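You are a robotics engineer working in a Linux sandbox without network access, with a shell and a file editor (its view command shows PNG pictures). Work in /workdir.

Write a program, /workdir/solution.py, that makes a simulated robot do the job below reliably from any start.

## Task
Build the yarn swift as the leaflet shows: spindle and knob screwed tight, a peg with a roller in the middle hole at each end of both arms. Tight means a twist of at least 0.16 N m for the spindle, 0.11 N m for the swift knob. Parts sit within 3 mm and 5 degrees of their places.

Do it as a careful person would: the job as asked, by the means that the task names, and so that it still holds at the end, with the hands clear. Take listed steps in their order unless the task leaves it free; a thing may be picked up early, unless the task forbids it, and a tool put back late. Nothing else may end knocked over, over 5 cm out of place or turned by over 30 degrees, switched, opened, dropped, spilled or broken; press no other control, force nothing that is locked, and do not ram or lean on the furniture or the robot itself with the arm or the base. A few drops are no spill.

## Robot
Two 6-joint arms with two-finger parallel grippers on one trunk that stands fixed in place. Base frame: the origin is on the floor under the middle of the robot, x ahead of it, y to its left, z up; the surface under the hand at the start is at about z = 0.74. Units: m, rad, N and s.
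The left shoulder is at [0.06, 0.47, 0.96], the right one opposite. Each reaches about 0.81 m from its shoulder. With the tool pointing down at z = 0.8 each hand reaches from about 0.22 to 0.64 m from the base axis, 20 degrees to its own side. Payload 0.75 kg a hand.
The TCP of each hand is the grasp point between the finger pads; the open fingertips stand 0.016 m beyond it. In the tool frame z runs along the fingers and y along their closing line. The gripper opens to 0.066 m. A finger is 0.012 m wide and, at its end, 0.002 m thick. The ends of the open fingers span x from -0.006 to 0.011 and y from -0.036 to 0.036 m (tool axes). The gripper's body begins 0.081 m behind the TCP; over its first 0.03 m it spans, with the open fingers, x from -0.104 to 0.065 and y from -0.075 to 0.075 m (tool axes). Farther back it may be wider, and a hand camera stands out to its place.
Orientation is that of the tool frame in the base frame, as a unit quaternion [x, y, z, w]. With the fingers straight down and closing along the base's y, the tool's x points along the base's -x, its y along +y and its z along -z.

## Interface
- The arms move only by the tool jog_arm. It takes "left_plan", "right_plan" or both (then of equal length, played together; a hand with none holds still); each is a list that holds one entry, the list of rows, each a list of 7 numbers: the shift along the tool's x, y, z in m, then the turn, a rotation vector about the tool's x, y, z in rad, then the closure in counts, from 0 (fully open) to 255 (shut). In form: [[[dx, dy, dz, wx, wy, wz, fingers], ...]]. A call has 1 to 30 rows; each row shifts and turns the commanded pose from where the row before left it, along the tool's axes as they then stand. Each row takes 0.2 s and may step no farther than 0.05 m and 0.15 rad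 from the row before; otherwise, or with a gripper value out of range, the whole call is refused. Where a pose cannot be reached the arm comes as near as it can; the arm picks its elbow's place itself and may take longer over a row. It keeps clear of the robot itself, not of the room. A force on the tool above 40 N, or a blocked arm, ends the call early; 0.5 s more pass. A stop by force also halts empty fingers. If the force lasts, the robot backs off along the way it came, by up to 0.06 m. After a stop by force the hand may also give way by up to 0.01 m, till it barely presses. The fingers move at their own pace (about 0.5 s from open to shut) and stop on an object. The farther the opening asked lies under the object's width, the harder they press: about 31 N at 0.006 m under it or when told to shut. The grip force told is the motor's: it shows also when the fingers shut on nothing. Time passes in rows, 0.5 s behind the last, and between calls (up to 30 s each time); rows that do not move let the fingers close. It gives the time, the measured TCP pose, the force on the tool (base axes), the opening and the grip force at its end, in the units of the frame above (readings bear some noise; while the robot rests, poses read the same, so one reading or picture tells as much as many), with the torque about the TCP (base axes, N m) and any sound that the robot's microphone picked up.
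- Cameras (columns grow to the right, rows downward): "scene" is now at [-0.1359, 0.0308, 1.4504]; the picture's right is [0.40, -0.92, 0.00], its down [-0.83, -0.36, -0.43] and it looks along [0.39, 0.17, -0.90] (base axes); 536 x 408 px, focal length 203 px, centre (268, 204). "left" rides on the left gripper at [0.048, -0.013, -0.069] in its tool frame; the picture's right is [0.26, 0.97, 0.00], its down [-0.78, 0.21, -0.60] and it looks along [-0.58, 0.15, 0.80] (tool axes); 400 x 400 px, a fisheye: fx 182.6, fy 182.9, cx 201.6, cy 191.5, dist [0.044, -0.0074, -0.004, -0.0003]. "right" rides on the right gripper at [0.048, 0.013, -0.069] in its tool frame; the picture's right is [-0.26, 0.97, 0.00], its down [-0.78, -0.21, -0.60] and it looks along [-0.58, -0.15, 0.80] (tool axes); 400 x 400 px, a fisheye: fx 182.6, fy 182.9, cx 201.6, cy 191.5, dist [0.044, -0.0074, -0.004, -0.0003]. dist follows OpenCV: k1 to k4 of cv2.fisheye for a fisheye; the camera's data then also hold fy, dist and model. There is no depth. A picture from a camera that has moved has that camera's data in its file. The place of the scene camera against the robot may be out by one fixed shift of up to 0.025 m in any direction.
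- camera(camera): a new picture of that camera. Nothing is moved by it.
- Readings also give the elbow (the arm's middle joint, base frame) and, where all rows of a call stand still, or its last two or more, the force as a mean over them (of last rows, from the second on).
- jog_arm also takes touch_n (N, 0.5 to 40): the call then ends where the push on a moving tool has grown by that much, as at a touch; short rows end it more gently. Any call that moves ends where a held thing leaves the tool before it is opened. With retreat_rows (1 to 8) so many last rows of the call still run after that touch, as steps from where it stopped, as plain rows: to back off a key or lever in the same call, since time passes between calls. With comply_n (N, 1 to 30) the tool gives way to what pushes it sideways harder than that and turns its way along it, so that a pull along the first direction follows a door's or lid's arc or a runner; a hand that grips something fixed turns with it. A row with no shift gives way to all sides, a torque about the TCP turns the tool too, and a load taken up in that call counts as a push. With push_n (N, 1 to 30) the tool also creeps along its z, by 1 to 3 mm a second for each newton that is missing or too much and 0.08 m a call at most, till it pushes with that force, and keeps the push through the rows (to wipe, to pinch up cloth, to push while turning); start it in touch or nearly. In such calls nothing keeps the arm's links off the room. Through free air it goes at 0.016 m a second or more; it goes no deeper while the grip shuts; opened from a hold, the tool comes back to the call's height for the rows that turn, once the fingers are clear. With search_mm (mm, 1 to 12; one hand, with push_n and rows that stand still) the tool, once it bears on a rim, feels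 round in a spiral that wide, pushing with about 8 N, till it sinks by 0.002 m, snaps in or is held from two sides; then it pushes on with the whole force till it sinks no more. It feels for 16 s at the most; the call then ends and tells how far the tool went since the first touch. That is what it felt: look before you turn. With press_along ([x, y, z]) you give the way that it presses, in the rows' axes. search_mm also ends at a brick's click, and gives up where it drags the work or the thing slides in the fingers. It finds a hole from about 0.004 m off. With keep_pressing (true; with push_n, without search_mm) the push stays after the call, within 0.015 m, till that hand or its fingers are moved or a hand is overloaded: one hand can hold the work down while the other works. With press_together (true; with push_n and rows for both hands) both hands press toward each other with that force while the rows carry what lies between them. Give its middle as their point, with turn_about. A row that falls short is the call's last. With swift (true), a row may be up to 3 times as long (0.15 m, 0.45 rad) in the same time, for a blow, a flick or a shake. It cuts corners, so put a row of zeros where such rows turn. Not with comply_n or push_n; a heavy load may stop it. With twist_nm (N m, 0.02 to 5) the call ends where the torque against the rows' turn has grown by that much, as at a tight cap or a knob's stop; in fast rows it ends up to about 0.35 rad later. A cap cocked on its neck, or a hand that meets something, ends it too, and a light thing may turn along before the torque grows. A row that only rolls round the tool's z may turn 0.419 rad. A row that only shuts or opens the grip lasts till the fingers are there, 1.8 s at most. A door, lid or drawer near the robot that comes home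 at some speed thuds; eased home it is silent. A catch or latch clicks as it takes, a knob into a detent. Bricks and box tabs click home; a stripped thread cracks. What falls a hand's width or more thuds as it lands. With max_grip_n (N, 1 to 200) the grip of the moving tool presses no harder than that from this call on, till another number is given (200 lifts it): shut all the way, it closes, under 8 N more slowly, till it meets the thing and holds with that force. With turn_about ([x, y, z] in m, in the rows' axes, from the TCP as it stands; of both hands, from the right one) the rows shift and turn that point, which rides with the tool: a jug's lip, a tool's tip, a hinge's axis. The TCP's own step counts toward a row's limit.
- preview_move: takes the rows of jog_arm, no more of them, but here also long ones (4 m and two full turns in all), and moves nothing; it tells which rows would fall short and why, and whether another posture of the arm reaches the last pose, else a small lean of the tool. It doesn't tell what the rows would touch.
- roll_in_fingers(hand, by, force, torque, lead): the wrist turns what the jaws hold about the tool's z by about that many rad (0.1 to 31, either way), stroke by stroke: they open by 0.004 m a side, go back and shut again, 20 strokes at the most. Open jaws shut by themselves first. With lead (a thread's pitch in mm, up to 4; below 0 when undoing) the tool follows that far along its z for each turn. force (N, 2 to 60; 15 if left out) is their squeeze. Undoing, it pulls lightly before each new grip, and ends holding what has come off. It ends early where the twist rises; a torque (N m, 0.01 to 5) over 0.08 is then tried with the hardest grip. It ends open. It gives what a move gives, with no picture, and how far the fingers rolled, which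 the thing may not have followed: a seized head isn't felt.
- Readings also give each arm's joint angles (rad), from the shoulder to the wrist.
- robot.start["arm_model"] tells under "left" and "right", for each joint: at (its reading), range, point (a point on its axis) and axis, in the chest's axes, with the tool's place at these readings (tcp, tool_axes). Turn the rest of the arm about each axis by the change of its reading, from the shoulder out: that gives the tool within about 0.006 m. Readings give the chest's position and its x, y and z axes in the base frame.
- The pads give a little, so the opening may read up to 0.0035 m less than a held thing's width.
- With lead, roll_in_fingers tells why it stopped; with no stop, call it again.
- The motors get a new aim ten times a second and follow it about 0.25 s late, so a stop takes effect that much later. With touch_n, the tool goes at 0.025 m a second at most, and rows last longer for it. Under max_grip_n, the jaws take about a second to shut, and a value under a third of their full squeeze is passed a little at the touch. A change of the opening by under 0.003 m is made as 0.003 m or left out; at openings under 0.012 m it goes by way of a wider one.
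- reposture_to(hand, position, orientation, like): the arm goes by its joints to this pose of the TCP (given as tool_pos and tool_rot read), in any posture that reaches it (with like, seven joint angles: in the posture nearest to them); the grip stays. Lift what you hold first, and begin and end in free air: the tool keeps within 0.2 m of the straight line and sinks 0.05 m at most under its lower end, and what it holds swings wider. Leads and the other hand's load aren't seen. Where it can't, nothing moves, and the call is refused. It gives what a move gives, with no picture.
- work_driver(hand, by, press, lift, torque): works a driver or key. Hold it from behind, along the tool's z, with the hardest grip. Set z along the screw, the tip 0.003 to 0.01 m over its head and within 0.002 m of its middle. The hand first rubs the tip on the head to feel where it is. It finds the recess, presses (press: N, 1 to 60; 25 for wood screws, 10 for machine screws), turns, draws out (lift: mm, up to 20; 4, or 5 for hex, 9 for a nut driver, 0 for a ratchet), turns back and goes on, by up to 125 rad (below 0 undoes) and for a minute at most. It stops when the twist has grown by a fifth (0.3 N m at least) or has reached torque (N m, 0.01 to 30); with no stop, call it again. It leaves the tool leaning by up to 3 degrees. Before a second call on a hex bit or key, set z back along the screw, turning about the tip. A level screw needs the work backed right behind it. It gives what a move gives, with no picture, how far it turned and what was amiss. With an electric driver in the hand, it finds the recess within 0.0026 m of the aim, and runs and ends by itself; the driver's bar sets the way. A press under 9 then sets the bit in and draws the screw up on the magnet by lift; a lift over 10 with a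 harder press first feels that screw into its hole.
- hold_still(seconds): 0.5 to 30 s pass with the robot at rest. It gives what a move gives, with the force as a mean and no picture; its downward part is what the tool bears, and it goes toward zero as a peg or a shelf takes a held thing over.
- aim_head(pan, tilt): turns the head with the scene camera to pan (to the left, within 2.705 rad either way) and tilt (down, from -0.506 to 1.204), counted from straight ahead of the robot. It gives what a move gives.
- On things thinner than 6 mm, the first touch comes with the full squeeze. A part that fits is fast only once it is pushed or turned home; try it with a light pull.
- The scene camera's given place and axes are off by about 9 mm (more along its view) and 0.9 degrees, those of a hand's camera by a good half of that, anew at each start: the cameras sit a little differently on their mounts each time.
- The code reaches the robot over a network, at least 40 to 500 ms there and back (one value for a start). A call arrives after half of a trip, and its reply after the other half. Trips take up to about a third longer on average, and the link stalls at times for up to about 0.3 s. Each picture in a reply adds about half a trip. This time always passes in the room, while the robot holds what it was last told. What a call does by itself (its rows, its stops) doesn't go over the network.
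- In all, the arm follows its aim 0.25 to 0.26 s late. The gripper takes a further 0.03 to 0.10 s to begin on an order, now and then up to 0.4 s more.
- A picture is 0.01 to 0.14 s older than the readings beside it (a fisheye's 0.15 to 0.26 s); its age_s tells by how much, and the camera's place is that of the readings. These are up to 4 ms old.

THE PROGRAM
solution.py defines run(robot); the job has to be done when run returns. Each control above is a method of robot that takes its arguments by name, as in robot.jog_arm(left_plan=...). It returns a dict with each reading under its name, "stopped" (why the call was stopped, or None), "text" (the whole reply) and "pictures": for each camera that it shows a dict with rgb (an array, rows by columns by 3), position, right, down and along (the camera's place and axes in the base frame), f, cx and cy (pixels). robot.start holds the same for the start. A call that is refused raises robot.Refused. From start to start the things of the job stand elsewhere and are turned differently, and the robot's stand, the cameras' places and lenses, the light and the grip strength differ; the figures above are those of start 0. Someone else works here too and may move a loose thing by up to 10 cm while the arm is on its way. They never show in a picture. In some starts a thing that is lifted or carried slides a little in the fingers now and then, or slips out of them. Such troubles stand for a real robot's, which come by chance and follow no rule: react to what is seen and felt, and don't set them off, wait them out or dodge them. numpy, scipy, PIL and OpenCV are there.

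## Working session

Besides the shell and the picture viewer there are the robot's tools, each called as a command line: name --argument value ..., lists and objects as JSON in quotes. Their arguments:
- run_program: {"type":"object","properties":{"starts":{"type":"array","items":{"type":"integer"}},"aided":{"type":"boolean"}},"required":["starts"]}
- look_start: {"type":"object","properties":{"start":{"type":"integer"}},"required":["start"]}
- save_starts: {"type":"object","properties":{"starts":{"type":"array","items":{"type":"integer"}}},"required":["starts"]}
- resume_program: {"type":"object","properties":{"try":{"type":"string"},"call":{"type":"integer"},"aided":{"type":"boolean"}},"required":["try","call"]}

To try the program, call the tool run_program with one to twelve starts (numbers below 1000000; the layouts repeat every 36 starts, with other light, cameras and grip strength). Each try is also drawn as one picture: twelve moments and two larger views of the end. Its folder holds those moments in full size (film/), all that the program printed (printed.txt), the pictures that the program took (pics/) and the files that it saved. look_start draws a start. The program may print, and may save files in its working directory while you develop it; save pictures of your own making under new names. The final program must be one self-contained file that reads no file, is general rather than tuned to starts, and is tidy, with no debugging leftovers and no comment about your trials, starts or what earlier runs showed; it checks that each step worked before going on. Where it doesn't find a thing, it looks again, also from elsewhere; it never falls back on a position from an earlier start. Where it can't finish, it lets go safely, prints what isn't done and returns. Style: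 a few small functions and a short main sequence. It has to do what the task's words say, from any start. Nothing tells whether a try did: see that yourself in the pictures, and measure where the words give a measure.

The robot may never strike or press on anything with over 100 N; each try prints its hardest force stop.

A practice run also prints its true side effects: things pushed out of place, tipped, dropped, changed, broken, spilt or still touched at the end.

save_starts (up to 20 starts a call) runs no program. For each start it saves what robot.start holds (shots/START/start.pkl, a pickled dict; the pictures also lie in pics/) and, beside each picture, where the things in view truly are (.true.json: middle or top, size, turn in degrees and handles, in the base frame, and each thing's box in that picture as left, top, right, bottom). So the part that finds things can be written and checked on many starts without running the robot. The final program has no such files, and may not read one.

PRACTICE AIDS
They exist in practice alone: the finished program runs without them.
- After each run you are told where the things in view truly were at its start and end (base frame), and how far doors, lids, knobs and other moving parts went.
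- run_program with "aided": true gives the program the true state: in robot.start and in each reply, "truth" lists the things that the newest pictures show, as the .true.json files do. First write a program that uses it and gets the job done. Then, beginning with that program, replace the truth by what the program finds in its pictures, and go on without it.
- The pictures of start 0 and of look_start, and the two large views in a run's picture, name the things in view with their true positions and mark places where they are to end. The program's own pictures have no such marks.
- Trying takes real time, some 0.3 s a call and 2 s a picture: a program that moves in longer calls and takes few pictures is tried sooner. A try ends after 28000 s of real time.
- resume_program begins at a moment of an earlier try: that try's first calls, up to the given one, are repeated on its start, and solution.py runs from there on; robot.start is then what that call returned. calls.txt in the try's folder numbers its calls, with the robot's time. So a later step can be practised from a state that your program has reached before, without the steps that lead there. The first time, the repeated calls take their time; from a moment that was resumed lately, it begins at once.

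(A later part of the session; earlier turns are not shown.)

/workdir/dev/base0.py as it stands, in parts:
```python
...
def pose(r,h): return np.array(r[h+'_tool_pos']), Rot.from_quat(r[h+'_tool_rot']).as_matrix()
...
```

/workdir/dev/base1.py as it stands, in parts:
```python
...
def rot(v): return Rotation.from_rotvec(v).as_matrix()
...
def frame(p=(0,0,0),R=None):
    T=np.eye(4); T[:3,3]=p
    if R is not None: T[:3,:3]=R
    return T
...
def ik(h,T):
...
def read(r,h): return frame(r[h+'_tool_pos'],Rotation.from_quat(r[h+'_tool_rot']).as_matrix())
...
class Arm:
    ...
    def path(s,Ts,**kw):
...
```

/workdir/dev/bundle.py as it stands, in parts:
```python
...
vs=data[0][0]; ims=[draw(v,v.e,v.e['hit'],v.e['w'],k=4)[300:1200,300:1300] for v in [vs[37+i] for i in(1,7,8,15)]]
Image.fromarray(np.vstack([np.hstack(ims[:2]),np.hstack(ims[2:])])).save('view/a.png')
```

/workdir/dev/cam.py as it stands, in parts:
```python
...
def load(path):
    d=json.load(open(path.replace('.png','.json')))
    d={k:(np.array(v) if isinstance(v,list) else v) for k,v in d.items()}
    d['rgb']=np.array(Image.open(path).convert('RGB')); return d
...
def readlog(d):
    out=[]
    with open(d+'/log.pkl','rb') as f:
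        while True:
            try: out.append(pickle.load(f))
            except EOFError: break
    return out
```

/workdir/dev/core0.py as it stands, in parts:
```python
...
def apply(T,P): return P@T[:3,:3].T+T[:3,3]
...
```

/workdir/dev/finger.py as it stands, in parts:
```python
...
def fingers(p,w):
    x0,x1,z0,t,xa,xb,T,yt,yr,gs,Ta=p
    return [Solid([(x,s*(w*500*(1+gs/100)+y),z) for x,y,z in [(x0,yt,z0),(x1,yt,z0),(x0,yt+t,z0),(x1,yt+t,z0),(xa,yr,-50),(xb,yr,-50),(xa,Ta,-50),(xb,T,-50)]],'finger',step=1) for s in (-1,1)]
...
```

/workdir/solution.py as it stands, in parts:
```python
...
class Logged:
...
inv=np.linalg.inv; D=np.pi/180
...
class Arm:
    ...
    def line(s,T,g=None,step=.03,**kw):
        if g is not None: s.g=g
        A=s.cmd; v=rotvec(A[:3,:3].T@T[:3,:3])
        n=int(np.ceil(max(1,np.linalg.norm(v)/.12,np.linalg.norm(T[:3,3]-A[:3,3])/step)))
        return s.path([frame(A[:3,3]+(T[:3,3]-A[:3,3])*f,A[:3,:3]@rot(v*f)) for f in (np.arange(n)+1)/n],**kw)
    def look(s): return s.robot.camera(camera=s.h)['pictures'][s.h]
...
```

run_program --starts '[0,2,3,6,7,8]'

```text
start 0: the program crashed; ended at 72 s after 39 calls; force stops 0; side effects: none; picture: runs/008_start0/film.png
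truly, at the start (base frame, m): swift base middle [0.488, 0.389, 0.75], turned 161.0 degrees; cross foot middle [0.429, 0.539, 0.75], turned -8.0 degrees; riser sleeve middle [0.276, 0.362, 0.75], turned -16.0 degrees; thrust washer middle [0.237, 0.238, 0.744], turned -136.0 degrees; pale arm middle [0.458, 0.647, 0.75], turned -5.0 degrees; red arm middle [0.42, 0.776, 0.75], turned 171.0 degrees; top washer middle [0.506, 0.222, 0.744], turned 160.0 degrees; wooden peg middle [0.562, -0.017, 0.786], turned -105.0 degrees; yarn roller middle [0.253, 0.155, 0.765], turned -132.0 degrees; wooden peg middle [0.55, -0.06, 0.786], turned -105.0 degrees; yarn roller middle [0.266, 0.085, 0.765], turned -78.0 degrees; wooden peg middle [0.538, -0.103, 0.786], turned -105.0 degrees; yarn roller middle [0.268, -0.064, 0.765], turned -75.0 degrees; wooden peg middle [0.526, -0.147, 0.786], turned -105.0 degrees; yarn roller middle [0.306, -0.125, 0.765], turned 14.0 degrees; spindle middle [0.455, 0.045, 0.751], turned -1.0 degrees
truly, at the end (base frame, m): swift base middle [0.488, 0.389, 0.75], turned 161.0 degrees; cross foot middle [0.429, 0.539, 0.75], turned -8.0 degrees; riser sleeve middle [0.276, 0.362, 0.75], turned -16.0 degrees; thrust washer middle [0.237, 0.238, 0.744], turned -136.0 degrees; pale arm middle [0.458, 0.647, 0.75], turned -5.0 degrees; red arm middle [0.42, 0.776, 0.75], turned 171.0 degrees; top washer middle [0.506, 0.222, 0.744], turned 160.0 degrees; wooden peg middle [0.562, -0.017, 0.786], turned -105.0 degrees; yarn roller middle [0.253, 0.155, 0.765], turned -132.0 degrees; wooden peg middle [0.55, -0.06, 0.786], turned -105.0 degrees; yarn roller middle [0.266, 0.085, 0.765], turned -78.0 degrees; wooden peg middle [0.538, -0.103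, 0.786], turned -105.0 degrees; yarn roller middle [0.268, -0.064, 0.765], turned -75.0 degrees; wooden peg middle [0.526, -0.147, 0.786], turned -105.0 degrees; yarn roller middle [0.306, -0.125, 0.765], turned 14.0 degrees; spindle middle [0.455, 0.045, 0.751], turned -1.0 degrees
Traceback (most recent call last):
  File "solution.py", line 85, in run
    A.path([fk(h,q+a*f) for f in seq]); rec(name,T)
    ~~~~~~^^^^^^^^^^^^^^^^^^^^^^^^^^^^
  File "solution.py", line 56, in path
    s.r=s.robot.jog_arm(**{s.h+'_plan':[rows[i:i+30]]},**kw)
        ~~~~~~~~~~~~~~~^^^^^^^^^^^^^^^^^^^^^^^^^^^^^^^^^^^^^
  File "solution.py", line 10, in call
    r=getattr(s._r,name)(**kw); s.n+=1
Refused: row 2 steps farther than a row can; nothing moved

start 2: the program crashed; ended at 67 s after 39 calls; force stops 0; side effects: none; picture: runs/008_start2/film.png
truly, at the start (base frame, m): swift base middle [0.307, 0.097, 0.75], turned 77.0 degrees; cross foot middle [0.404, 0.408, 0.75], turned 25.0 degrees; riser sleeve middle [0.5, 0.238, 0.75], turned 156.0 degrees; thrust washer middle [0.338, -0.202, 0.744], turned 155.0 degrees; pale arm middle [0.49, 0.575, 0.75], turned 1.0 degrees; red arm middle [0.518, 0.694, 0.75], turned 20.0 degrees; top washer middle [0.63, -0.079, 0.744], turned 82.0 degrees; wooden peg middle [0.534, -0.084, 0.786], turned -89.0 degrees; yarn roller middle [0.395, -0.016, 0.765], turned 64.0 degrees; wooden peg middle [0.535, -0.129, 0.786], turned -89.0 degrees; yarn roller middle [0.319, -0.1, 0.765], turned -75.0 degrees; wooden peg middle [0.535, -0.174, 0.786], turned -89.0 degrees; yarn roller middle [0.459, -0.104, 0.765], turned -75.0 degrees; wooden peg middle [0.536, -0.219, 0.786], turned -89.0 degrees; yarn roller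 middle [0.422, -0.243, 0.765], turned -57.0 degrees; spindle middle [0.497, 0.067, 0.751], turned 62.0 degrees
truly, at the end (base frame, m): swift base middle [0.307, 0.097, 0.75], turned 77.0 degrees; cross foot middle [0.404, 0.408, 0.75], turned 25.0 degrees; riser sleeve middle [0.5, 0.238, 0.75], turned 156.0 degrees; thrust washer middle [0.338, -0.202, 0.744], turned 155.0 degrees; pale arm middle [0.49, 0.575, 0.75], turned 1.0 degrees; red arm middle [0.518, 0.694, 0.75], turned 20.0 degrees; top washer middle [0.63, -0.079, 0.744], turned 82.0 degrees; wooden peg middle [0.534, -0.084, 0.786], turned -89.0 degrees; yarn roller middle [0.395, -0.016, 0.765], turned 64.0 degrees; wooden peg middle [0.535, -0.129, 0.786], turned -89.0 degrees; yarn roller middle [0.319, -0.1, 0.765], turned -75.0 degrees; wooden peg middle [0.535, -0.174, 0.786], turned -89.0 degrees; yarn roller middle [0.459, -0.104, 0.765], turned -75.0 degrees; wooden peg middle [0.536, -0.219, 0.786], turned -89.0 degrees; yarn roller middle [0.422, -0.243, 0.765], turned -57.0 degrees; spindle middle [0.497, 0.067, 0.751], turned 62.0 degrees
Traceback (most recent call last):
  File "solution.py", line 85, in run
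    A.path([fk(h,q+a*f) for f in seq]); rec(name,T)
    ~~~~~~^^^^^^^^^^^^^^^^^^^^^^^^^^^^
  File "solution.py", line 56, in path
    s.r=s.robot.jog_arm(**{s.h+'_plan':[rows[i:i+30]]},**kw)
        ~~~~~~~~~~~~~~~^^^^^^^^^^^^^^^^^^^^^^^^^^^^^^^^^^^^^
  File "solution.py", line 10, in call
    r=getattr(s._r,name)(**kw); s.n+=1
Refused: row 2 steps farther than a row can; nothing moved

start 3: the program crashed; ended at 77 s after 39 calls; force stops 0; side effects: none; picture: runs/008_start3/film.png
truly, at the start (base frame, m): swift base middle [0.278, 0.27, 0.75], turned 77.0 degrees; cross foot middle [0.482, 0.277, 0.75], turned 65.0 degrees; riser sleeve middle [0.339, -0.23, 0.75], turned 134.0 degrees; thrust washer middle [0.381, -0.307, 0.744], turned 164.0 degrees; pale arm middle [0.428, 0.495, 0.75], turned 9.0 degrees; red arm middle [0.395, 0.664, 0.75], turned 8.0 degrees; top washer middle [0.418, -0.24, 0.744], turned 38.0 degrees; wooden peg middle [0.505, -0.009, 0.786], turned -83.0 degrees; yarn roller middle [0.4, 0.098, 0.765], turned -104.0 degrees; wooden peg middle [0.51, -0.053, 0.786], turned -83.0 degrees; yarn roller middle [0.34, -0.038, 0.765], turned -106.0 degrees; wooden peg middle [0.515, -0.098, 0.786], turned -83.0 degrees; yarn roller middle [0.372, -0.107, 0.765], turned -66.0 degrees; wooden peg middle [0.52, -0.143, 0.786], turned -83.0 degrees; yarn roller middle [0.312, -0.116, 0.765], turned -79.0 degrees; spindle middle [0.417, -0.006, 0.751], turned 162.0 degrees
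truly, at the end (base frame, m): swift base middle [0.278, 0.27, 0.75], turned 77.0 degrees; cross foot middle [0.482, 0.277, 0.75], turned 65.0 degrees; riser sleeve middle [0.339, -0.23, 0.75], turned 134.0 degrees; thrust washer middle [0.381, -0.307, 0.744], turned 164.0 degrees; pale arm middle [0.428, 0.495, 0.75], turned 9.0 degrees; red arm middle [0.395, 0.664, 0.75], turned 8.0 degrees; top washer middle [0.418, -0.24, 0.744], turned 38.0 degrees; wooden peg middle [0.505, -0.009, 0.786], turned -83.0 degrees; yarn roller middle [0.4, 0.098, 0.765], turned -104.0 degrees; wooden peg middle [0.51, -0.053, 0.786], turned -83.0 degrees; yarn roller middle [0.34, -0.038, 0.765], turned -106.0 degrees; wooden peg middle [0.515, -0.098, 0.786], turned -83.0 degrees; yarn roller middle [0.372, -0.107, 0.765], turned -66.0 degrees; wooden peg middle [0.52, -0.143, 0.786], turned -83.0 degrees; yarn roller middle [0.312, -0.116, 0.765], turned -79.0 degrees; spindle middle [0.417, -0.006, 0.751], turned 162.0 degrees
Traceback (most recent call last):
  File "solution.py", line 85, in run
    A.path([fk(h,q+a*f) for f in seq]); rec(name,T)
    ~~~~~~^^^^^^^^^^^^^^^^^^^^^^^^^^^^
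  File "solution.py", line 56, in path
    s.r=s.robot.jog_arm(**{s.h+'_plan':[rows[i:i+30]]},**kw)
        ~~~~~~~~~~~~~~~^^^^^^^^^^^^^^^^^^^^^^^^^^^^^^^^^^^^^
  File "solution.py", line 10, in call
    r=getattr(s._r,name)(**kw); s.n+=1
Refused: row 2 steps farther than a row can; nothing moved

start 6: the program crashed; ended at 71 s after 39 calls; force stops 0; side effects: none; picture: runs/008_start6/film.png
truly, at the start (base frame, m): swift base middle [0.451, 0.187, 0.75], turned 179.0 degrees; cross foot middle [0.4, 0.39, 0.75], turned 159.0 degrees; riser sleeve middle [0.26, 0.1, 0.75], turned -47.0 degrees; thrust washer middle [0.386, 0.257, 0.744], turned -148.0 degrees; pale arm middle [0.417, 0.596, 0.75], turned 2.0 degrees; red arm middle [0.355, 0.739, 0.75], turned 0.0 degrees; top washer middle [0.376, -0.252, 0.744], turned -104.0 degrees; wooden peg middle [0.495, -0.015, 0.786], turned -54.0 degrees; yarn roller middle [0.227, 0.001, 0.765], turned -3.0 degrees; wooden peg middle [0.521, -0.052, 0.786], turned -54.0 degrees; yarn roller middle [0.35, 0.012, 0.765], turned -100.0 degrees; wooden peg middle [0.547, -0.089, 0.786], turned -54.0 degrees; yarn roller middle [0.318, -0.056, 0.765], turned -51.0 degrees; wooden peg middle [0.573, -0.125, 0.786], turned -54.0 degrees; yarn roller middle [0.238, -0.089, 0.765], turned -90.0 degrees; spindle middle [0.503, 0.054, 0.751], turned 34.0 degrees
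truly, at the end (base frame, m): swift base middle [0.451, 0.187, 0.75], turned 179.0 degrees; cross foot middle [0.4, 0.39, 0.75], turned 159.0 degrees; riser sleeve middle [0.26, 0.1, 0.75], turned -47.0 degrees; thrust washer middle [0.386, 0.257, 0.744], turned -148.0 degrees; pale arm middle [0.417, 0.596, 0.75], turned 2.0 degrees; red arm middle [0.355, 0.739, 0.75], turned 0.0 degrees; top washer middle [0.376, -0.252, 0.744], turned -104.0 degrees; wooden peg middle [0.495, -0.015, 0.786], turned -54.0 degrees; yarn roller middle [0.227, 0.001, 0.765], turned -3.0 degrees; wooden peg middle [0.521, -0.052, 0.786], turned -54.0 degrees; yarn roller middle [0.35, 0.012, 0.765], turned -100.0 degrees; yarn roller middle [0.318, -0.056, 0.765], turned -51.0 degrees; wooden peg middle [0.573, -0.125, 0.786], turned -54.0 degrees; yarn roller middle [0.238, -0.089, 0.765], turned -90.0 degrees; spindle middle [0.503, 0.054, 0.751], turned 34.0 degrees; swift knob middle [0.251, -0.217, 0.75], turned 11.0 degrees
Traceback (most recent call last):
  File "solution.py", line 85, in run
    A.path([fk(h,q+a*f) for f in seq]); rec(name,T)
    ~~~~~~^^^^^^^^^^^^^^^^^^^^^^^^^^^^
  File "solution.py", line 56, in path
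    s.r=s.robot.jog_arm(**{s.h+'_plan':[rows[i:i+30]]},**kw)
        ~~~~~~~~~~~~~~~^^^^^^^^^^^^^^^^^^^^^^^^^^^^^^^^^^^^^
  File "solution.py", line 10, in call
    r=getattr(s._r,name)(**kw); s.n+=1
Refused: row 2 steps farther than a row can; nothing moved

start 7: the program crashed; ended at 82 s after 39 calls; force stops 0; side effects: none; picture: runs/008_start7/film.png
truly, at the start (base frame, m): swift base middle [0.579, 0.231, 0.75], turned -177.0 degrees; cross foot middle [0.561, 0.431, 0.75], turned -166.0 degrees; riser sleeve middle [0.294, -0.087, 0.75], turned 81.0 degrees; thrust washer middle [0.396, -0.009, 0.744], turned 87.0 degrees; pale arm middle [0.601, 0.584, 0.75], turned -5.0 degrees; red arm middle [0.543, 0.684, 0.75], turned -5.0 degrees; top washer middle [0.462, 0.03, 0.744], turned -128.0 degrees; wooden peg middle [0.549, -0.075, 0.786], turned -109.0 degrees; yarn roller middle [0.536, 0.133, 0.765], turned -127.0 degrees; wooden peg middle [0.533, -0.117, 0.786], turned -109.0 degrees; yarn roller middle [0.571, 0.05, 0.765], turned -63.0 degrees; wooden peg middle [0.518, -0.16, 0.786], turned -109.0 degrees; yarn roller middle [0.433, -0.096, 0.765], turned -88.0 degrees; wooden peg middle [0.503, -0.202, 0.786], turned -109.0 degrees; yarn roller middle [0.355, -0.106, 0.765], turned -64.0 degrees; spindle middle [0.564, -0.033, 0.796], turned -109.0 degrees
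truly, at the end (base frame, m): swift base middle [0.579, 0.231, 0.75], turned -177.0 degrees; cross foot middle [0.561, 0.431, 0.75], turned -166.0 degrees; riser sleeve middle [0.294, -0.087, 0.75], turned 81.0 degrees; thrust washer middle [0.396, -0.009, 0.744], turned 87.0 degrees; pale arm middle [0.601, 0.584, 0.75], turned -5.0 degrees; red arm middle [0.543, 0.684, 0.75], turned -5.0 degrees; top washer middle [0.462, 0.03, 0.744], turned -128.0 degrees; wooden peg middle [0.549, -0.075, 0.786], turned -109.0 degrees; yarn roller middle [0.536, 0.133, 0.765], turned -127.0 degrees; wooden peg middle [0.533, -0.117, 0.786], turned -109.0 degrees; yarn roller middle [0.571, 0.05, 0.765], turned -63.0 degrees; wooden peg middle [0.518, -0.16, 0.786], turned -109.0 degrees; yarn roller middle [0.433, -0.096, 0.765], turned -88.0 degrees; wooden peg middle [0.503, -0.202, 0.786], turned -109.0 degrees; yarn roller middle [0.355, -0.106, 0.765], turned -64.0 degrees; spindle middle [0.564, -0.033, 0.796], turned -109.0 degrees
Traceback (most recent call last):
  File "solution.py", line 85, in run
    A.path([fk(h,q+a*f) for f in seq]); rec(name,T)
    ~~~~~~^^^^^^^^^^^^^^^^^^^^^^^^^^^^
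  File "solution.py", line 56, in path
    s.r=s.robot.jog_arm(**{s.h+'_plan':[rows[i:i+30]]},**kw)
        ~~~~~~~~~~~~~~~^^^^^^^^^^^^^^^^^^^^^^^^^^^^^^^^^^^^^
  File "solution.py", line 10, in call
    r=getattr(s._r,name)(**kw); s.n+=1
Refused: row 2 steps farther than a row can; nothing moved

start 8: the program crashed; ended at 74 s after 39 calls; force stops 0; side effects: none; picture: runs/008_start8/film.png
truly, at the start (base frame, m): swift base middle [0.343, 0.38, 0.75], turned 174.0 degrees; cross foot middle [0.405, 0.516, 0.75], turned -162.0 degrees; riser sleeve middle [0.542, 0.232, 0.75], turned -8.0 degrees; thrust washer middle [0.431, -0.204, 0.744], turned 17.0 degrees; pale arm middle [0.382, 0.652, 0.75], turned -2.0 degrees; red arm middle [0.398, 0.823, 0.75], turned -13.0 degrees; top washer middle [0.354, 0.154, 0.744], turned -66.0 degrees; wooden peg middle [0.434, 0.043, 0.786], turned -86.0 degrees; yarn roller middle [0.39, 0.238, 0.765], turned 32.0 degrees; wooden peg middle [0.437, -0.001, 0.786], turned -86.0 degrees; yarn roller middle [0.459, 0.151, 0.765], turned -99.0 degrees; wooden peg middle [0.441, -0.046, 0.786], turned -86.0 degrees; yarn roller middle [0.333, 0.062, 0.765], turned -90.0 degrees; wooden peg middle [0.444, -0.091, 0.786], turned -86.0 degrees; yarn roller middle [0.279, -0.123, 0.765], turned -76.0 degrees; spindle middle [0.537, 0.129, 0.751], turned 147.0 degrees
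truly, at the end (base frame, m): swift base middle [0.343, 0.38, 0.75], turned 174.0 degrees; cross foot middle [0.405, 0.516, 0.75], turned -162.0 degrees; thrust washer middle [0.431, -0.204, 0.744], turned 17.0 degrees; pale arm middle [0.382, 0.652, 0.75], turned -2.0 degrees; red arm middle [0.398, 0.823, 0.75], turned -13.0 degrees; top washer middle [0.354, 0.154, 0.744], turned -66.0 degrees; wooden peg middle [0.434, 0.043, 0.786], turned -86.0 degrees; yarn roller middle [0.39, 0.238, 0.765], turned 32.0 degrees; wooden peg middle [0.437, -0.001, 0.786], turned -86.0 degrees; yarn roller middle [0.459, 0.151, 0.765], turned -99.0 degrees; wooden peg middle [0.441, -0.046, 0.786], turned -86.0 degrees; yarn roller middle [0.333, 0.062, 0.765], turned -90.0 degrees; wooden peg middle [0.444, -0.091, 0.786], turned -86.0 degrees; yarn roller middle [0.279, -0.123, 0.765], turned -76.0 degrees; spindle middle [0.537, 0.129, 0.751], turned 147.0 degrees; swift knob middle [0.214, -0.04, 0.75], turned -71.0 degrees
Traceback (most recent call last):
  File "solution.py", line 85, in run
    A.path([fk(h,q+a*f) for f in seq]); rec(name,T)
    ~~~~~~^^^^^^^^^^^^^^^^^^^^^^^^^^^^
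  File "solution.py", line 56, in path
    s.r=s.robot.jog_arm(**{s.h+'_plan':[rows[i:i+30]]},**kw)
        ~~~~~~~~~~~~~~~^^^^^^^^^^^^^^^^^^^^^^^^^^^^^^^^^^^^^
  File "solution.py", line 10, in call
    r=getattr(s._r,name)(**kw); s.n+=1
Refused: row 2 steps farther than a row can; nothing moved
```

```bash
cd /workdir; cat > /tmp/a.py <<'E'
import pickle,glob,numpy as np
np.set_printoptions(precision=1,suppress=True,linewidth=170)
O=[pickle.load(open(f,'rb')) for f in sorted(glob.glob('runs/008*/out.pkl'))]
for k in O[0]:
    X=np.array([o[k] for o in O]); print(k,np.sqrt(X.var(1,ddof=1).mean(0)))
for k in O[0]:
    if k[1] in('d14','uni','d14+down'): print(k); print(np.array([np.mean(o[k],0) for o in O]))
E
python3 /tmp/a.py
```

```text
Traceback (most recent call last):
  File "/tmp/a.py", line 4, in <module>
    for k in O[0]:
             ~^^^
IndexError: list index out of range
```

```bash
cd /workdir; cat > /tmp/a.py <<'E'
import sys,glob; sys.path.insert(0,'dev')
from base1 import *
from cam import readlog
np.set_printoptions(precision=1,suppress=True,linewidth=170)
O=[]
for d in sorted(glob.glob('runs/008*')):
    L=readlog(d); cmd=read(L[0][2],'left'); o={}; prev=0
    for n,kw,r in L[1:]:
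        if 'left_plan' not in kw: continue
        rows=kw['left_plan'][0]
        for x in rows: cmd=cmd@frame(x[:3],rot(x[3:6]))
        o.setdefault((len(rows),prev==14 and len(rows)==1),[]).append(np.r_[ik('left',read(r,'left'))-ik('left',cmd),(read(r,'left')-cmd)[:3,3]]*1000); prev=len(rows)
    O.append(o)
for k in [(1,False),(7,False),(14,False),(1,True)]:
    print(k)
    for o in O: print('  ',np.mean(o[k][-8:],0),np.std(o[k][-8:],0))
print([(len(k.get('left_plan',[[]])[0]),r['t']) for n,k,r in L[1:]])
E
python3 /tmp/a.py
```

```text
(1, False)
   [-1.4  2.9  3.7 -7.4  2.4  5.  -0.3  2.7 -2.2] [2.8 8.5 7.  0.4 1.9 4.3 1.6 1.2 1.9]
   [-0.9 -0.6  8.3  2.4 -3.1 -0.7 -1.7  1.2 -2. ] [2.7 7.6 5.5 1.1 2.6 3.1 1.5 0.9 1.9]
   [-2.8  4.1  2.1  8.9  0.6 -9.5 -1.1  0.3 -2.3] [4.1 7.8 7.2 0.4 2.6 3.  2.  1.4 1.9]
   [ -2.7   3.    5.4  11.   -2.2 -11.4  -1.7   0.2  -2.7] [4.  7.5 5.7 0.3 2.4 4.  1.6 1.4 1.9]
   [-3.3  1.2  7.9  8.5 -4.5 -4.1 -1.5  0.9 -2.6] [3.  7.9 6.9 0.6 1.8 2.6 1.7 1.3 2.3]
   [-1.3  6.5  4.  -3.8  0.4  4.8 -0.7  2.1 -3.8] [4.3 8.1 7.8 0.9 2.4 2.1 2.  1.4 1.6]
(7, False)
   [ -0.5   4.6   2.4 -10.1   1.6   5.2   0.1   2.5  -2.6] [2.1 3.8 4.5 1.2 3.6 3.  1.2 0.9 0.9]
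   [-0.8  2.1  6.6  5.9 -1.4 -2.  -2.   0.6 -2.7] [0.8 3.3 1.6 1.1 1.5 1.1 0.6 0.4 1.2]
   [ 0.7  5.2  2.1  8.4 -2.1 -2.6 -1.5 -1.1 -2.8] [1.1 3.4 3.  1.8 3.6 1.8 0.8 1.2 1.3]
   [ 0.8  5.2  2.8  8.9 -0.9 -2.2 -2.  -0.9 -2.9] [1.1 4.5 2.1 0.8 2.1 2.6 0.5 0.6 1.4]
   [ 0.   3.3  3.3  6.  -2.6 -0.5 -1.3 -0.4 -2.3] [1.3 4.3 2.7 1.6 1.3 2.6 1.2 0.4 1.6]
   [ 1.4  6.5  1.4 -8.2 -1.1  5.3  0.1  1.1 -3.1] [1.7 4.5 5.4 1.3 3.2 2.5 1.2 0.6 1.2]
(14, False)
   [ 0.   6.4  1.3 -9.5  1.7  4.5  0.1  2.1 -3. ] [2.5 3.2 3.6 1.1 1.6 2.  0.7 1.2 0.9]
   [-1.8  1.3  5.5  7.7 -3.2 -3.1 -1.4  0.2 -2. ] [1.2 2.4 2.6 1.6 2.7 1.7 0.7 0.6 0.6]
   [-1.4  3.4  3.   9.5 -2.2 -4.4 -1.3 -0.5 -2.3] [1.4 2.1 1.9 2.5 2.8 2.8 0.8 0.6 1.2]
   [-0.5  5.   3.5 10.1 -1.9 -4.3 -1.8 -0.7 -3.1] [0.9 2.  1.7 1.5 4.4 2.3 0.7 0.4 0.8]
   [-1.   4.4  3.3  6.9  0.2 -2.4 -1.6  0.1 -2.7] [1.2 2.4 1.1 1.4 2.2 1.9 0.7 0.4 1. ]
   [-0.7  6.3  3.2 -6.6  0.1  2.8 -0.3  2.1 -3.5] [1.8 2.1 2.3 1.5 2.3 2.5 0.9 0.6 0.8]
(1, True)
   [  0.3  -4.3  -8.1 -10.1   5.5   5.2   2.5   0.3   4. ] [2.4 2.4 1.9 1.4 2.6 2.1 0.7 0.8 1. ]
   [-2.  -9.8 -1.4  7.1  0.1 -2.6  0.6 -1.   4.5] [1.  1.8 2.6 1.5 4.1 1.6 0.2 0.4 0.9]
   [-1.6 -8.  -4.7  9.4 -0.2 -4.5  1.1 -2.1  4.7] [1.5 2.1 2.4 1.9 2.5 2.9 0.5 0.4 0.9]
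   [-0.6 -5.6 -5.   9.9  1.7 -3.9  0.5 -2.2  3.7] [1.  1.8 3.  1.3 5.2 2.  0.4 0.3 0.7]
   [-0.5 -5.9 -6.3  6.1  3.2 -1.7  1.  -1.8  4.2] [0.9 2.8 2.5 1.6 2.7 1.9 0.4 0.4 0.9]
   [-0.3 -3.8 -8.2 -7.   5.5  3.   2.3  0.   3.8] [1.8 2.3 2.3 1.6 3.2 2.5 0.7 0.7 0.5]
[(0, 6.0), (10, 8.7), (1, 9.5), (1, 10.4), (1, 11.2), (1, 12.1), (1, 12.9), (1, 13.8), (1, 14.7), (1, 15.5), (1, 16.4), (7, 18.4), (7, 20.5), (7, 22.5), (7, 24.5), (7, 26.6), (7, 28.6), (7, 30.7), (7, 32.7), (7, 34.9), (14, 38.3), (1, 39.1), (14, 42.6), (1, 43.5), (14, 46.9), (1, 47.8), (14, 51.2), (1, 52.1), (14, 55.6), (1, 56.4), (14, 59.9), (1, 60.7), (14, 64.2), (1, 65.0), (14, 68.5), (1, 69.3), (14, 72.8), (1, 73.6)]
```

```bash
cd /workdir; cat > dev/x0.py <<'E'
DOWN=np.diag([-1.,1,-1])
def tool(arm,p,yaw=0,tilt=0):
    az=heading(p-shoulder(arm.side)); return frame(p,rot(Z*az)@rot(-Y*tilt*DEG)@rot(Z*(yaw*DEG-az))@DOWN)
def swing(arm,T):
    q0,q1=arm.joints,arm.joints_for(T)
    assert leeway(q1)>0,q1
    n=int(max(abs(q1-q0).max()/.13,norm(gap(arm.pose,T)[:3])/.04))+1
    return arm.run([q0+(q1-q0)*(i+1)/n for i in range(n)])
def travel(arm,T,z=.89):
    if arm.pose[2,3]<z-.01: arm.line(raised(arm.pose,z-arm.pose[2,3]))
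    swing(arm,raised(T,max(0,z-T[2,3])))
    if T[2,3]<z: arm.line(T)
def pick(arm,part,G,width,above=.03,lift=.04):
    travel(arm,raised(part.pose@G,above+.02)); arm.grip(min(WIDE,width+.022)); arm.look()
    arm.settle(raised(part.pose@G,above),2*MM); arm.look()
    arm.settle(part.pose@G,1.2*MM)
    before=part.pose
    r=arm.grip(0); say('GRIP',part.kind,arm.opening*1000,r[arm.name+'_finger_force'],arm.force)
    part.put(arm,part.pose,spread(1.5,1.5,1.5,2,2,2),np.zeros(3)); L0=part.local
    arm.look(); say('closed',mm(gap(L0,part.local)),'pose',mm(gap(before,part.pose)))
    arm.line(raised(arm.pose,lift),.012); part.loosen(spread(1,.3,1,.7,2,.7),np.zeros(3)); arm.look(); say('lifted',mm(gap(L0,part.local)),'in hand',part.local[:3,3]*1000,arm.opening*1000)
def align(arm,part,goal,within=.6*MM,point=np.zeros(3)):
    for i in range(4):
        arm.settle(goal()@inv(part.local),within,apply(part.local,point)); part.loosen(spread(.3,.1,.3,.2,.5,.2),np.zeros(3)); arm.look()
        e=gap(part.pose,goal()); say('ALIGN',mm(e))
        if norm(e[:2])<within*1.3: break
def status(arm,part,goal,label): say(label,mm(gap(goal,part.pose)),'F',arm.force,'w',arm.opening*1000)
def release(arm,part,parent,width,up=.05):
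    arm.grip(width+.016); part.put(parent,part.pose,spread(1,1,1,1,1,1)); arm.line(raised(arm.pose,up))
def begin(robot):
    world=World(); L,R=Arm(world,robot,'left'),Arm(world,robot,'right')
    swing(R,tool(R,[.33,-.3,.93])); swing(L,tool(L,[.36,.3,.93]))
    L.find_camera(); R.find_camera(); from_truth(world)
    M=pickle.load(open('/workdir/dev/mounts.pkl','rb'))
    for A in(L,R):
        if start_number()<36: say('mount',mm(gap(A.camera.local,M[start_number(),A.name])))
        A.look()
    return world,L,R
E
cat > /tmp/x.py <<'E'
def run(robot):
    robot=Logged(robot); S=world,L,R=begin(robot)
    base,foot=world.all(BASE)[0],world.all(FOOT)[0]
    pick(L,base,frame([-.028,0,.022],rot(Z*np.pi)@DOWN),.028)
    site=frame([.39,.24,TABLE],rot(Z*135*DEG))
    travel(L,raised(site,.02)@inv(base.local),.86); base.loosen(spread(1,.3,1,.7,2,.7),np.zeros(3)); L.look()
    align(L,base,lambda:raised(site,.008),2*MM)
    L.line(raised(site,-.01)@inv(base.local),.005,touch_n=4); status(L,base,site,'touch'); L.look(); status(L,base,site,'seen')
    release(L,base,None,.028); p=base.pose; base.put(None,frame([*p[:2,3],TABLE],rot(Z*heading(p[:,0]))),ON_TABLE*2); L.look(); status(L,base,site,'left')
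    pick(L,foot,frame([.028,0,.022],DOWN),.028)
    goal=lambda z=0:base.pose@frame(z*Z,rot(-Z*np.pi/2))
    travel(L,goal(.035)@inv(foot.local),.86); foot.loosen(spread(1,.3,1,.7,2,.7),np.zeros(3)); L.look()
    align(L,foot,lambda:goal(.015)); checkpoint(S,'foot aligned')
    L.line(goal(-.005)@inv(foot.local),.003,touch_n=4); status(L,foot,goal(),'touch'); foot.loosen(spread(1,.3,1,.7,2,.7),np.zeros(3)); base.loosen(ON_TABLE); L.look(); status(L,foot,goal(),'seen')
    L.send([L.aim]*3,push_n=10,search_mm=4); status(L,foot,goal(),'searched'); foot.loosen(spread(1,.3,1,.7,2,.7),np.zeros(3)); base.loosen(ON_TABLE*2); L.look(); status(L,foot,goal(),'seen')
    L.aim=L.reading
    release(L,foot,base,.028); base.loosen(ON_TABLE); L.look(); status(L,foot,goal(),'left')
    checkpoint(S,'foot done')
E
dev/mk.sh dev/x0.py /tmp/x.py
cat > /tmp/t.py <<'E'
import sys,os; sys.path.insert(0,'/workdir/dev')
from cam import readlog
L=readlog('/workdir/runs/007_start0'); os.makedirs('/tmp/r_start0',exist_ok=True); os.chdir('/tmp/r_start0')
exec(open('/workdir/solution.py').read())
class Fake:
    start=L[0][2]; Refused=Exception
    def camera(s,camera): return s.pic
F=Fake(); robot=Logged(F); world=World(); A={h:Arm(world,robot,h) for h in('left','right')}; n={h:0 for h in A}
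M=pickle.load(open('/workdir/dev/mounts.pkl','rb')); from_truth(world)
for name,kw,r in L[1:]:
    if name!='camera':
        for a in A.values(): a.take_in(r)
        continue
    F.pic=r; a=A[kw['camera']]; n[a.name]+=1
    if n[a.name]<4:
        view=a.picture(); view.screens=[Fixture(a,knuckles(a.opening)+[box((-60,20),(-99,99),(-70,-42),'finger',step=999)])]; f=Fixture(a,fingers(a.opening)); world.fit(view,[f],.25)
        say('mount',f.shown,f.found,mm(gap(a.camera.local,M[0,a.name])))
    else: a.look()
checkpoint((world,A)); print(restore('c/%04d.pkl'%DEV.n,robot))
E
time python3 /tmp/t.py; cut -c1-220 /tmp/r_start0/log.txt | head -40
```

```text
(<__main__.World object at 0x7f0458e13d90>, {'left': <__main__.Arm object at 0x7f0458e13ed0>, 'right': <__main__.Arm object at 0x7f0458ec7490>})
[1 0] mount 106.938 0.807 [-0.2 -0.3 -0.3 -0.2  0.2 -0.1]
[2 0] mount 107.971 0.676 [-0.2 -0.1 -0.2 -0.1  0.2 -0. ]
[3 0] mount 109.193 0.706 [-0.2 -0.2 -0.3 -0.1  0.2 -0. ]
[4 0] SEEN base:200/0.58 foot:187/0.96 pale:225/1.00 red:110/0.55 sleeve:83/0.89
[4 0]   wobble [-0.3 -0.1 -0.   0.1 -0.1  0.6] cpu 0.265
[5 0] SEEN base:323/0.76 foot:218/0.87 pale:301/0.94 red:250/0.67 sleeve:81/0.95
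[5 0]   wobble [-0.2 -0.3  0.   0.  -0.   0. ] cpu 0.231
[6 0] SEEN base:334/0.49 foot:244/0.81 pale:148/0.99 red:73/0.79 sleeve:70/0.99 thrust:54/0.91
[6 0]   wobble [-0.   0.1 -0.2  0.1  0.   0.2] cpu 0.223
[7 0] SEEN base:152/0.53 foot:198/0.73 pale:113/0.94 sleeve:58/0.96 thrust:53/0.97 roller:91/0.82
[7 0]   wobble [-0.2 -0.6 -0.3  0.  -0.1 -0.1] cpu 0.214
[8 0] SEEN base:324/0.75 foot:214/0.88 pale:298/0.93 red:265/0.56 sleeve:80/0.94
[8 0]   wobble [-0.1 -0.4  0.1  0.  -0.1  1. ] cpu 0.238
[9 0] SEEN base:388/0.57 foot:249/0.94 pale:271/0.93 red:108/0.56 sleeve:83/0.91
[9 0]   wobble [-0.2  0.1  0.2  0.  -0.1  0.9] cpu 0.226
[10 0] SEEN base:210/0.78 foot:286/0.93 pale:128/0.97 spindle:21/0.46 sleeve:77/0.97 thrust:54/0.89 washer:38/0.95 peg:22/0.99 block:87/0.98 peg:17/0.79 peg:19/0.55 peg:19/0.39
[10 0]   wobble [ 0.1 -0.3 -0.2  0.1 -0.1  0.6] cpu 0.277
[11 0] SEEN base:495/0.41 foot:187/0.77 spindle:17/0.60 sleeve:46/1.00 thrust:47/0.97 knob:23/0.92 roller:84/0.91 roller:74/0.89 roller:57/0.81 roller:59/0.68
[11 0]   wobble [ 0.2  0.1  0.2  0.2 -0.1  0.8] cpu 0.262
[12 0] SEEN base:385/0.38 foot:215/0.87 spindle:27/0.63 sleeve:63/0.92 thrust:47/0.95 washer:48/0.98 roller:38/0.80 block:28/1.00
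[12 0]   wobble [ 0.4 -0.5  0.   0.   0.1  0.5] cpu 0.209
[13 0] SEEN base:196/0.77 foot:283/0.93 pale:95/0.97 spindle:23/0.62 sleeve:76/0.97 thrust:50/0.90 washer:39/1.00 peg:21/0.97 block:96/0.99 peg:18/0.87 peg:18/0.56 peg:19/0.45
[13 0]   wobble [-0.2  0.2 -0.1  0.  -0.1 -0.6] cpu 0.216
[14 0] SEEN base:215/0.79 foot:73/0.99 pale:76/0.53 red:21/0.81 spindle:24/0.41 sleeve:75/0.88 thrust:90/1.00 roller:135/0.88
[14 0]   wobble [-0.3 -0.2 -0.2 -0.1 -0.1 -0.1] cpu 0.24
[15 0] SEEN base:209/0.96 foot:92/0.98 pale:147/0.44 red:93/0.80 spindle:29/0.27 sleeve:54/0.96 thrust:21/0.66 washer:71/0.95
[15 0]   wobble [-0.9 -0.2 -0.1 -0.1 -0.1 -0.1] cpu 0.218
[16 0] SEEN base:174/0.79 foot:98/0.55 pale:155/0.46 red:122/0.75 spindle:47/0.36 thrust:47/0.98 washer:61/0.97 roller:17/1.00 block:106/0.02
[16 0]   wobble [ 0.1  0.4 -0.2 -0.  -0.1 -0. ] cpu 0.222
[17 0] SEEN base:162/0.89 foot:89/0.89 pale:167/0.34 red:96/0.82 spindle:50/0.22 washer:63/0.95 peg:28/0.96 block:179/0.26
[17 0]   wobble [ 0.  -0.  -0.1 -0.1  0.  -0.1] cpu 0.224
[18 0] SEEN spindle:47/0.47 peg:17/1.00 block:231/0.76 peg:32/1.00 peg:35/0.85 peg:40/0.58
[18 0]   wobble [ 0.7 -0.3 -0.2 -0.1  0.1 -0.2] cpu 0.185
[19 0] SEEN base:450/0.27 foot:252/0.73 pale:154/0.99 red:53/1.00
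[19 0]   wobble [ 1.4 -1.7 -0.1 -0.1 -0.2 -0.1] cpu 0.224
[20 0] SEEN foot:176/0.53 pale:381/0.78 red:261/1.00
[20 0]   wobble [-0.9 -1.2 -0.4  0.1 -0.2  0.1] cpu 0.237
[21 0] SEEN foot:162/0.60 pale:435/0.83 red:454/0.95
[21 0]   wobble [-0.2  0.9  0.1  0.2  0.1 -0.3] cpu 0.229
[22 0] SEEN base:125/0.90 foot:184/0.76 pale:290/0.89 red:383/0.98
real	0m4.476s
user	0m8.310s
sys	0m0.135s
```

```bash
cd /workdir; cat > dev/ov.py <<'E'
import sys,glob,cv2,numpy as np
# ov.py run cols width n n n ... [crop x0,y0,x1,y1 in source px]
d,cols,w=sys.argv[1],int(sys.argv[2]),int(sys.argv[3]); ims=[]; crop=None
d=(glob.glob('runs/'+d) or [d])[0]
for n in sys.argv[4:]:
    if ',' in n: crop=[3*int(x) for x in n.split(',')]; continue
    im=cv2.imread('%s/o/%04d.jpg'%(d,int(n)))
    if crop: im=im[crop[1]:crop[3],crop[0]:crop[2]]
    im=cv2.resize(im,(w,w*im.shape[0]//im.shape[1]),interpolation=cv2.INTER_AREA); cv2.putText(im,n,(4,22),0,.8,(0,255,255),2); ims.append(im)
while len(ims)%cols: ims.append(ims[0]*0)
cv2.imwrite('view/a.png',np.vstack([np.hstack(ims[i:i+cols]) for i in range(0,len(ims),cols)]))
E
python3 dev/ov.py /tmp/r_start0 2 900 2 11 16 19
```

```text
(no output)
```

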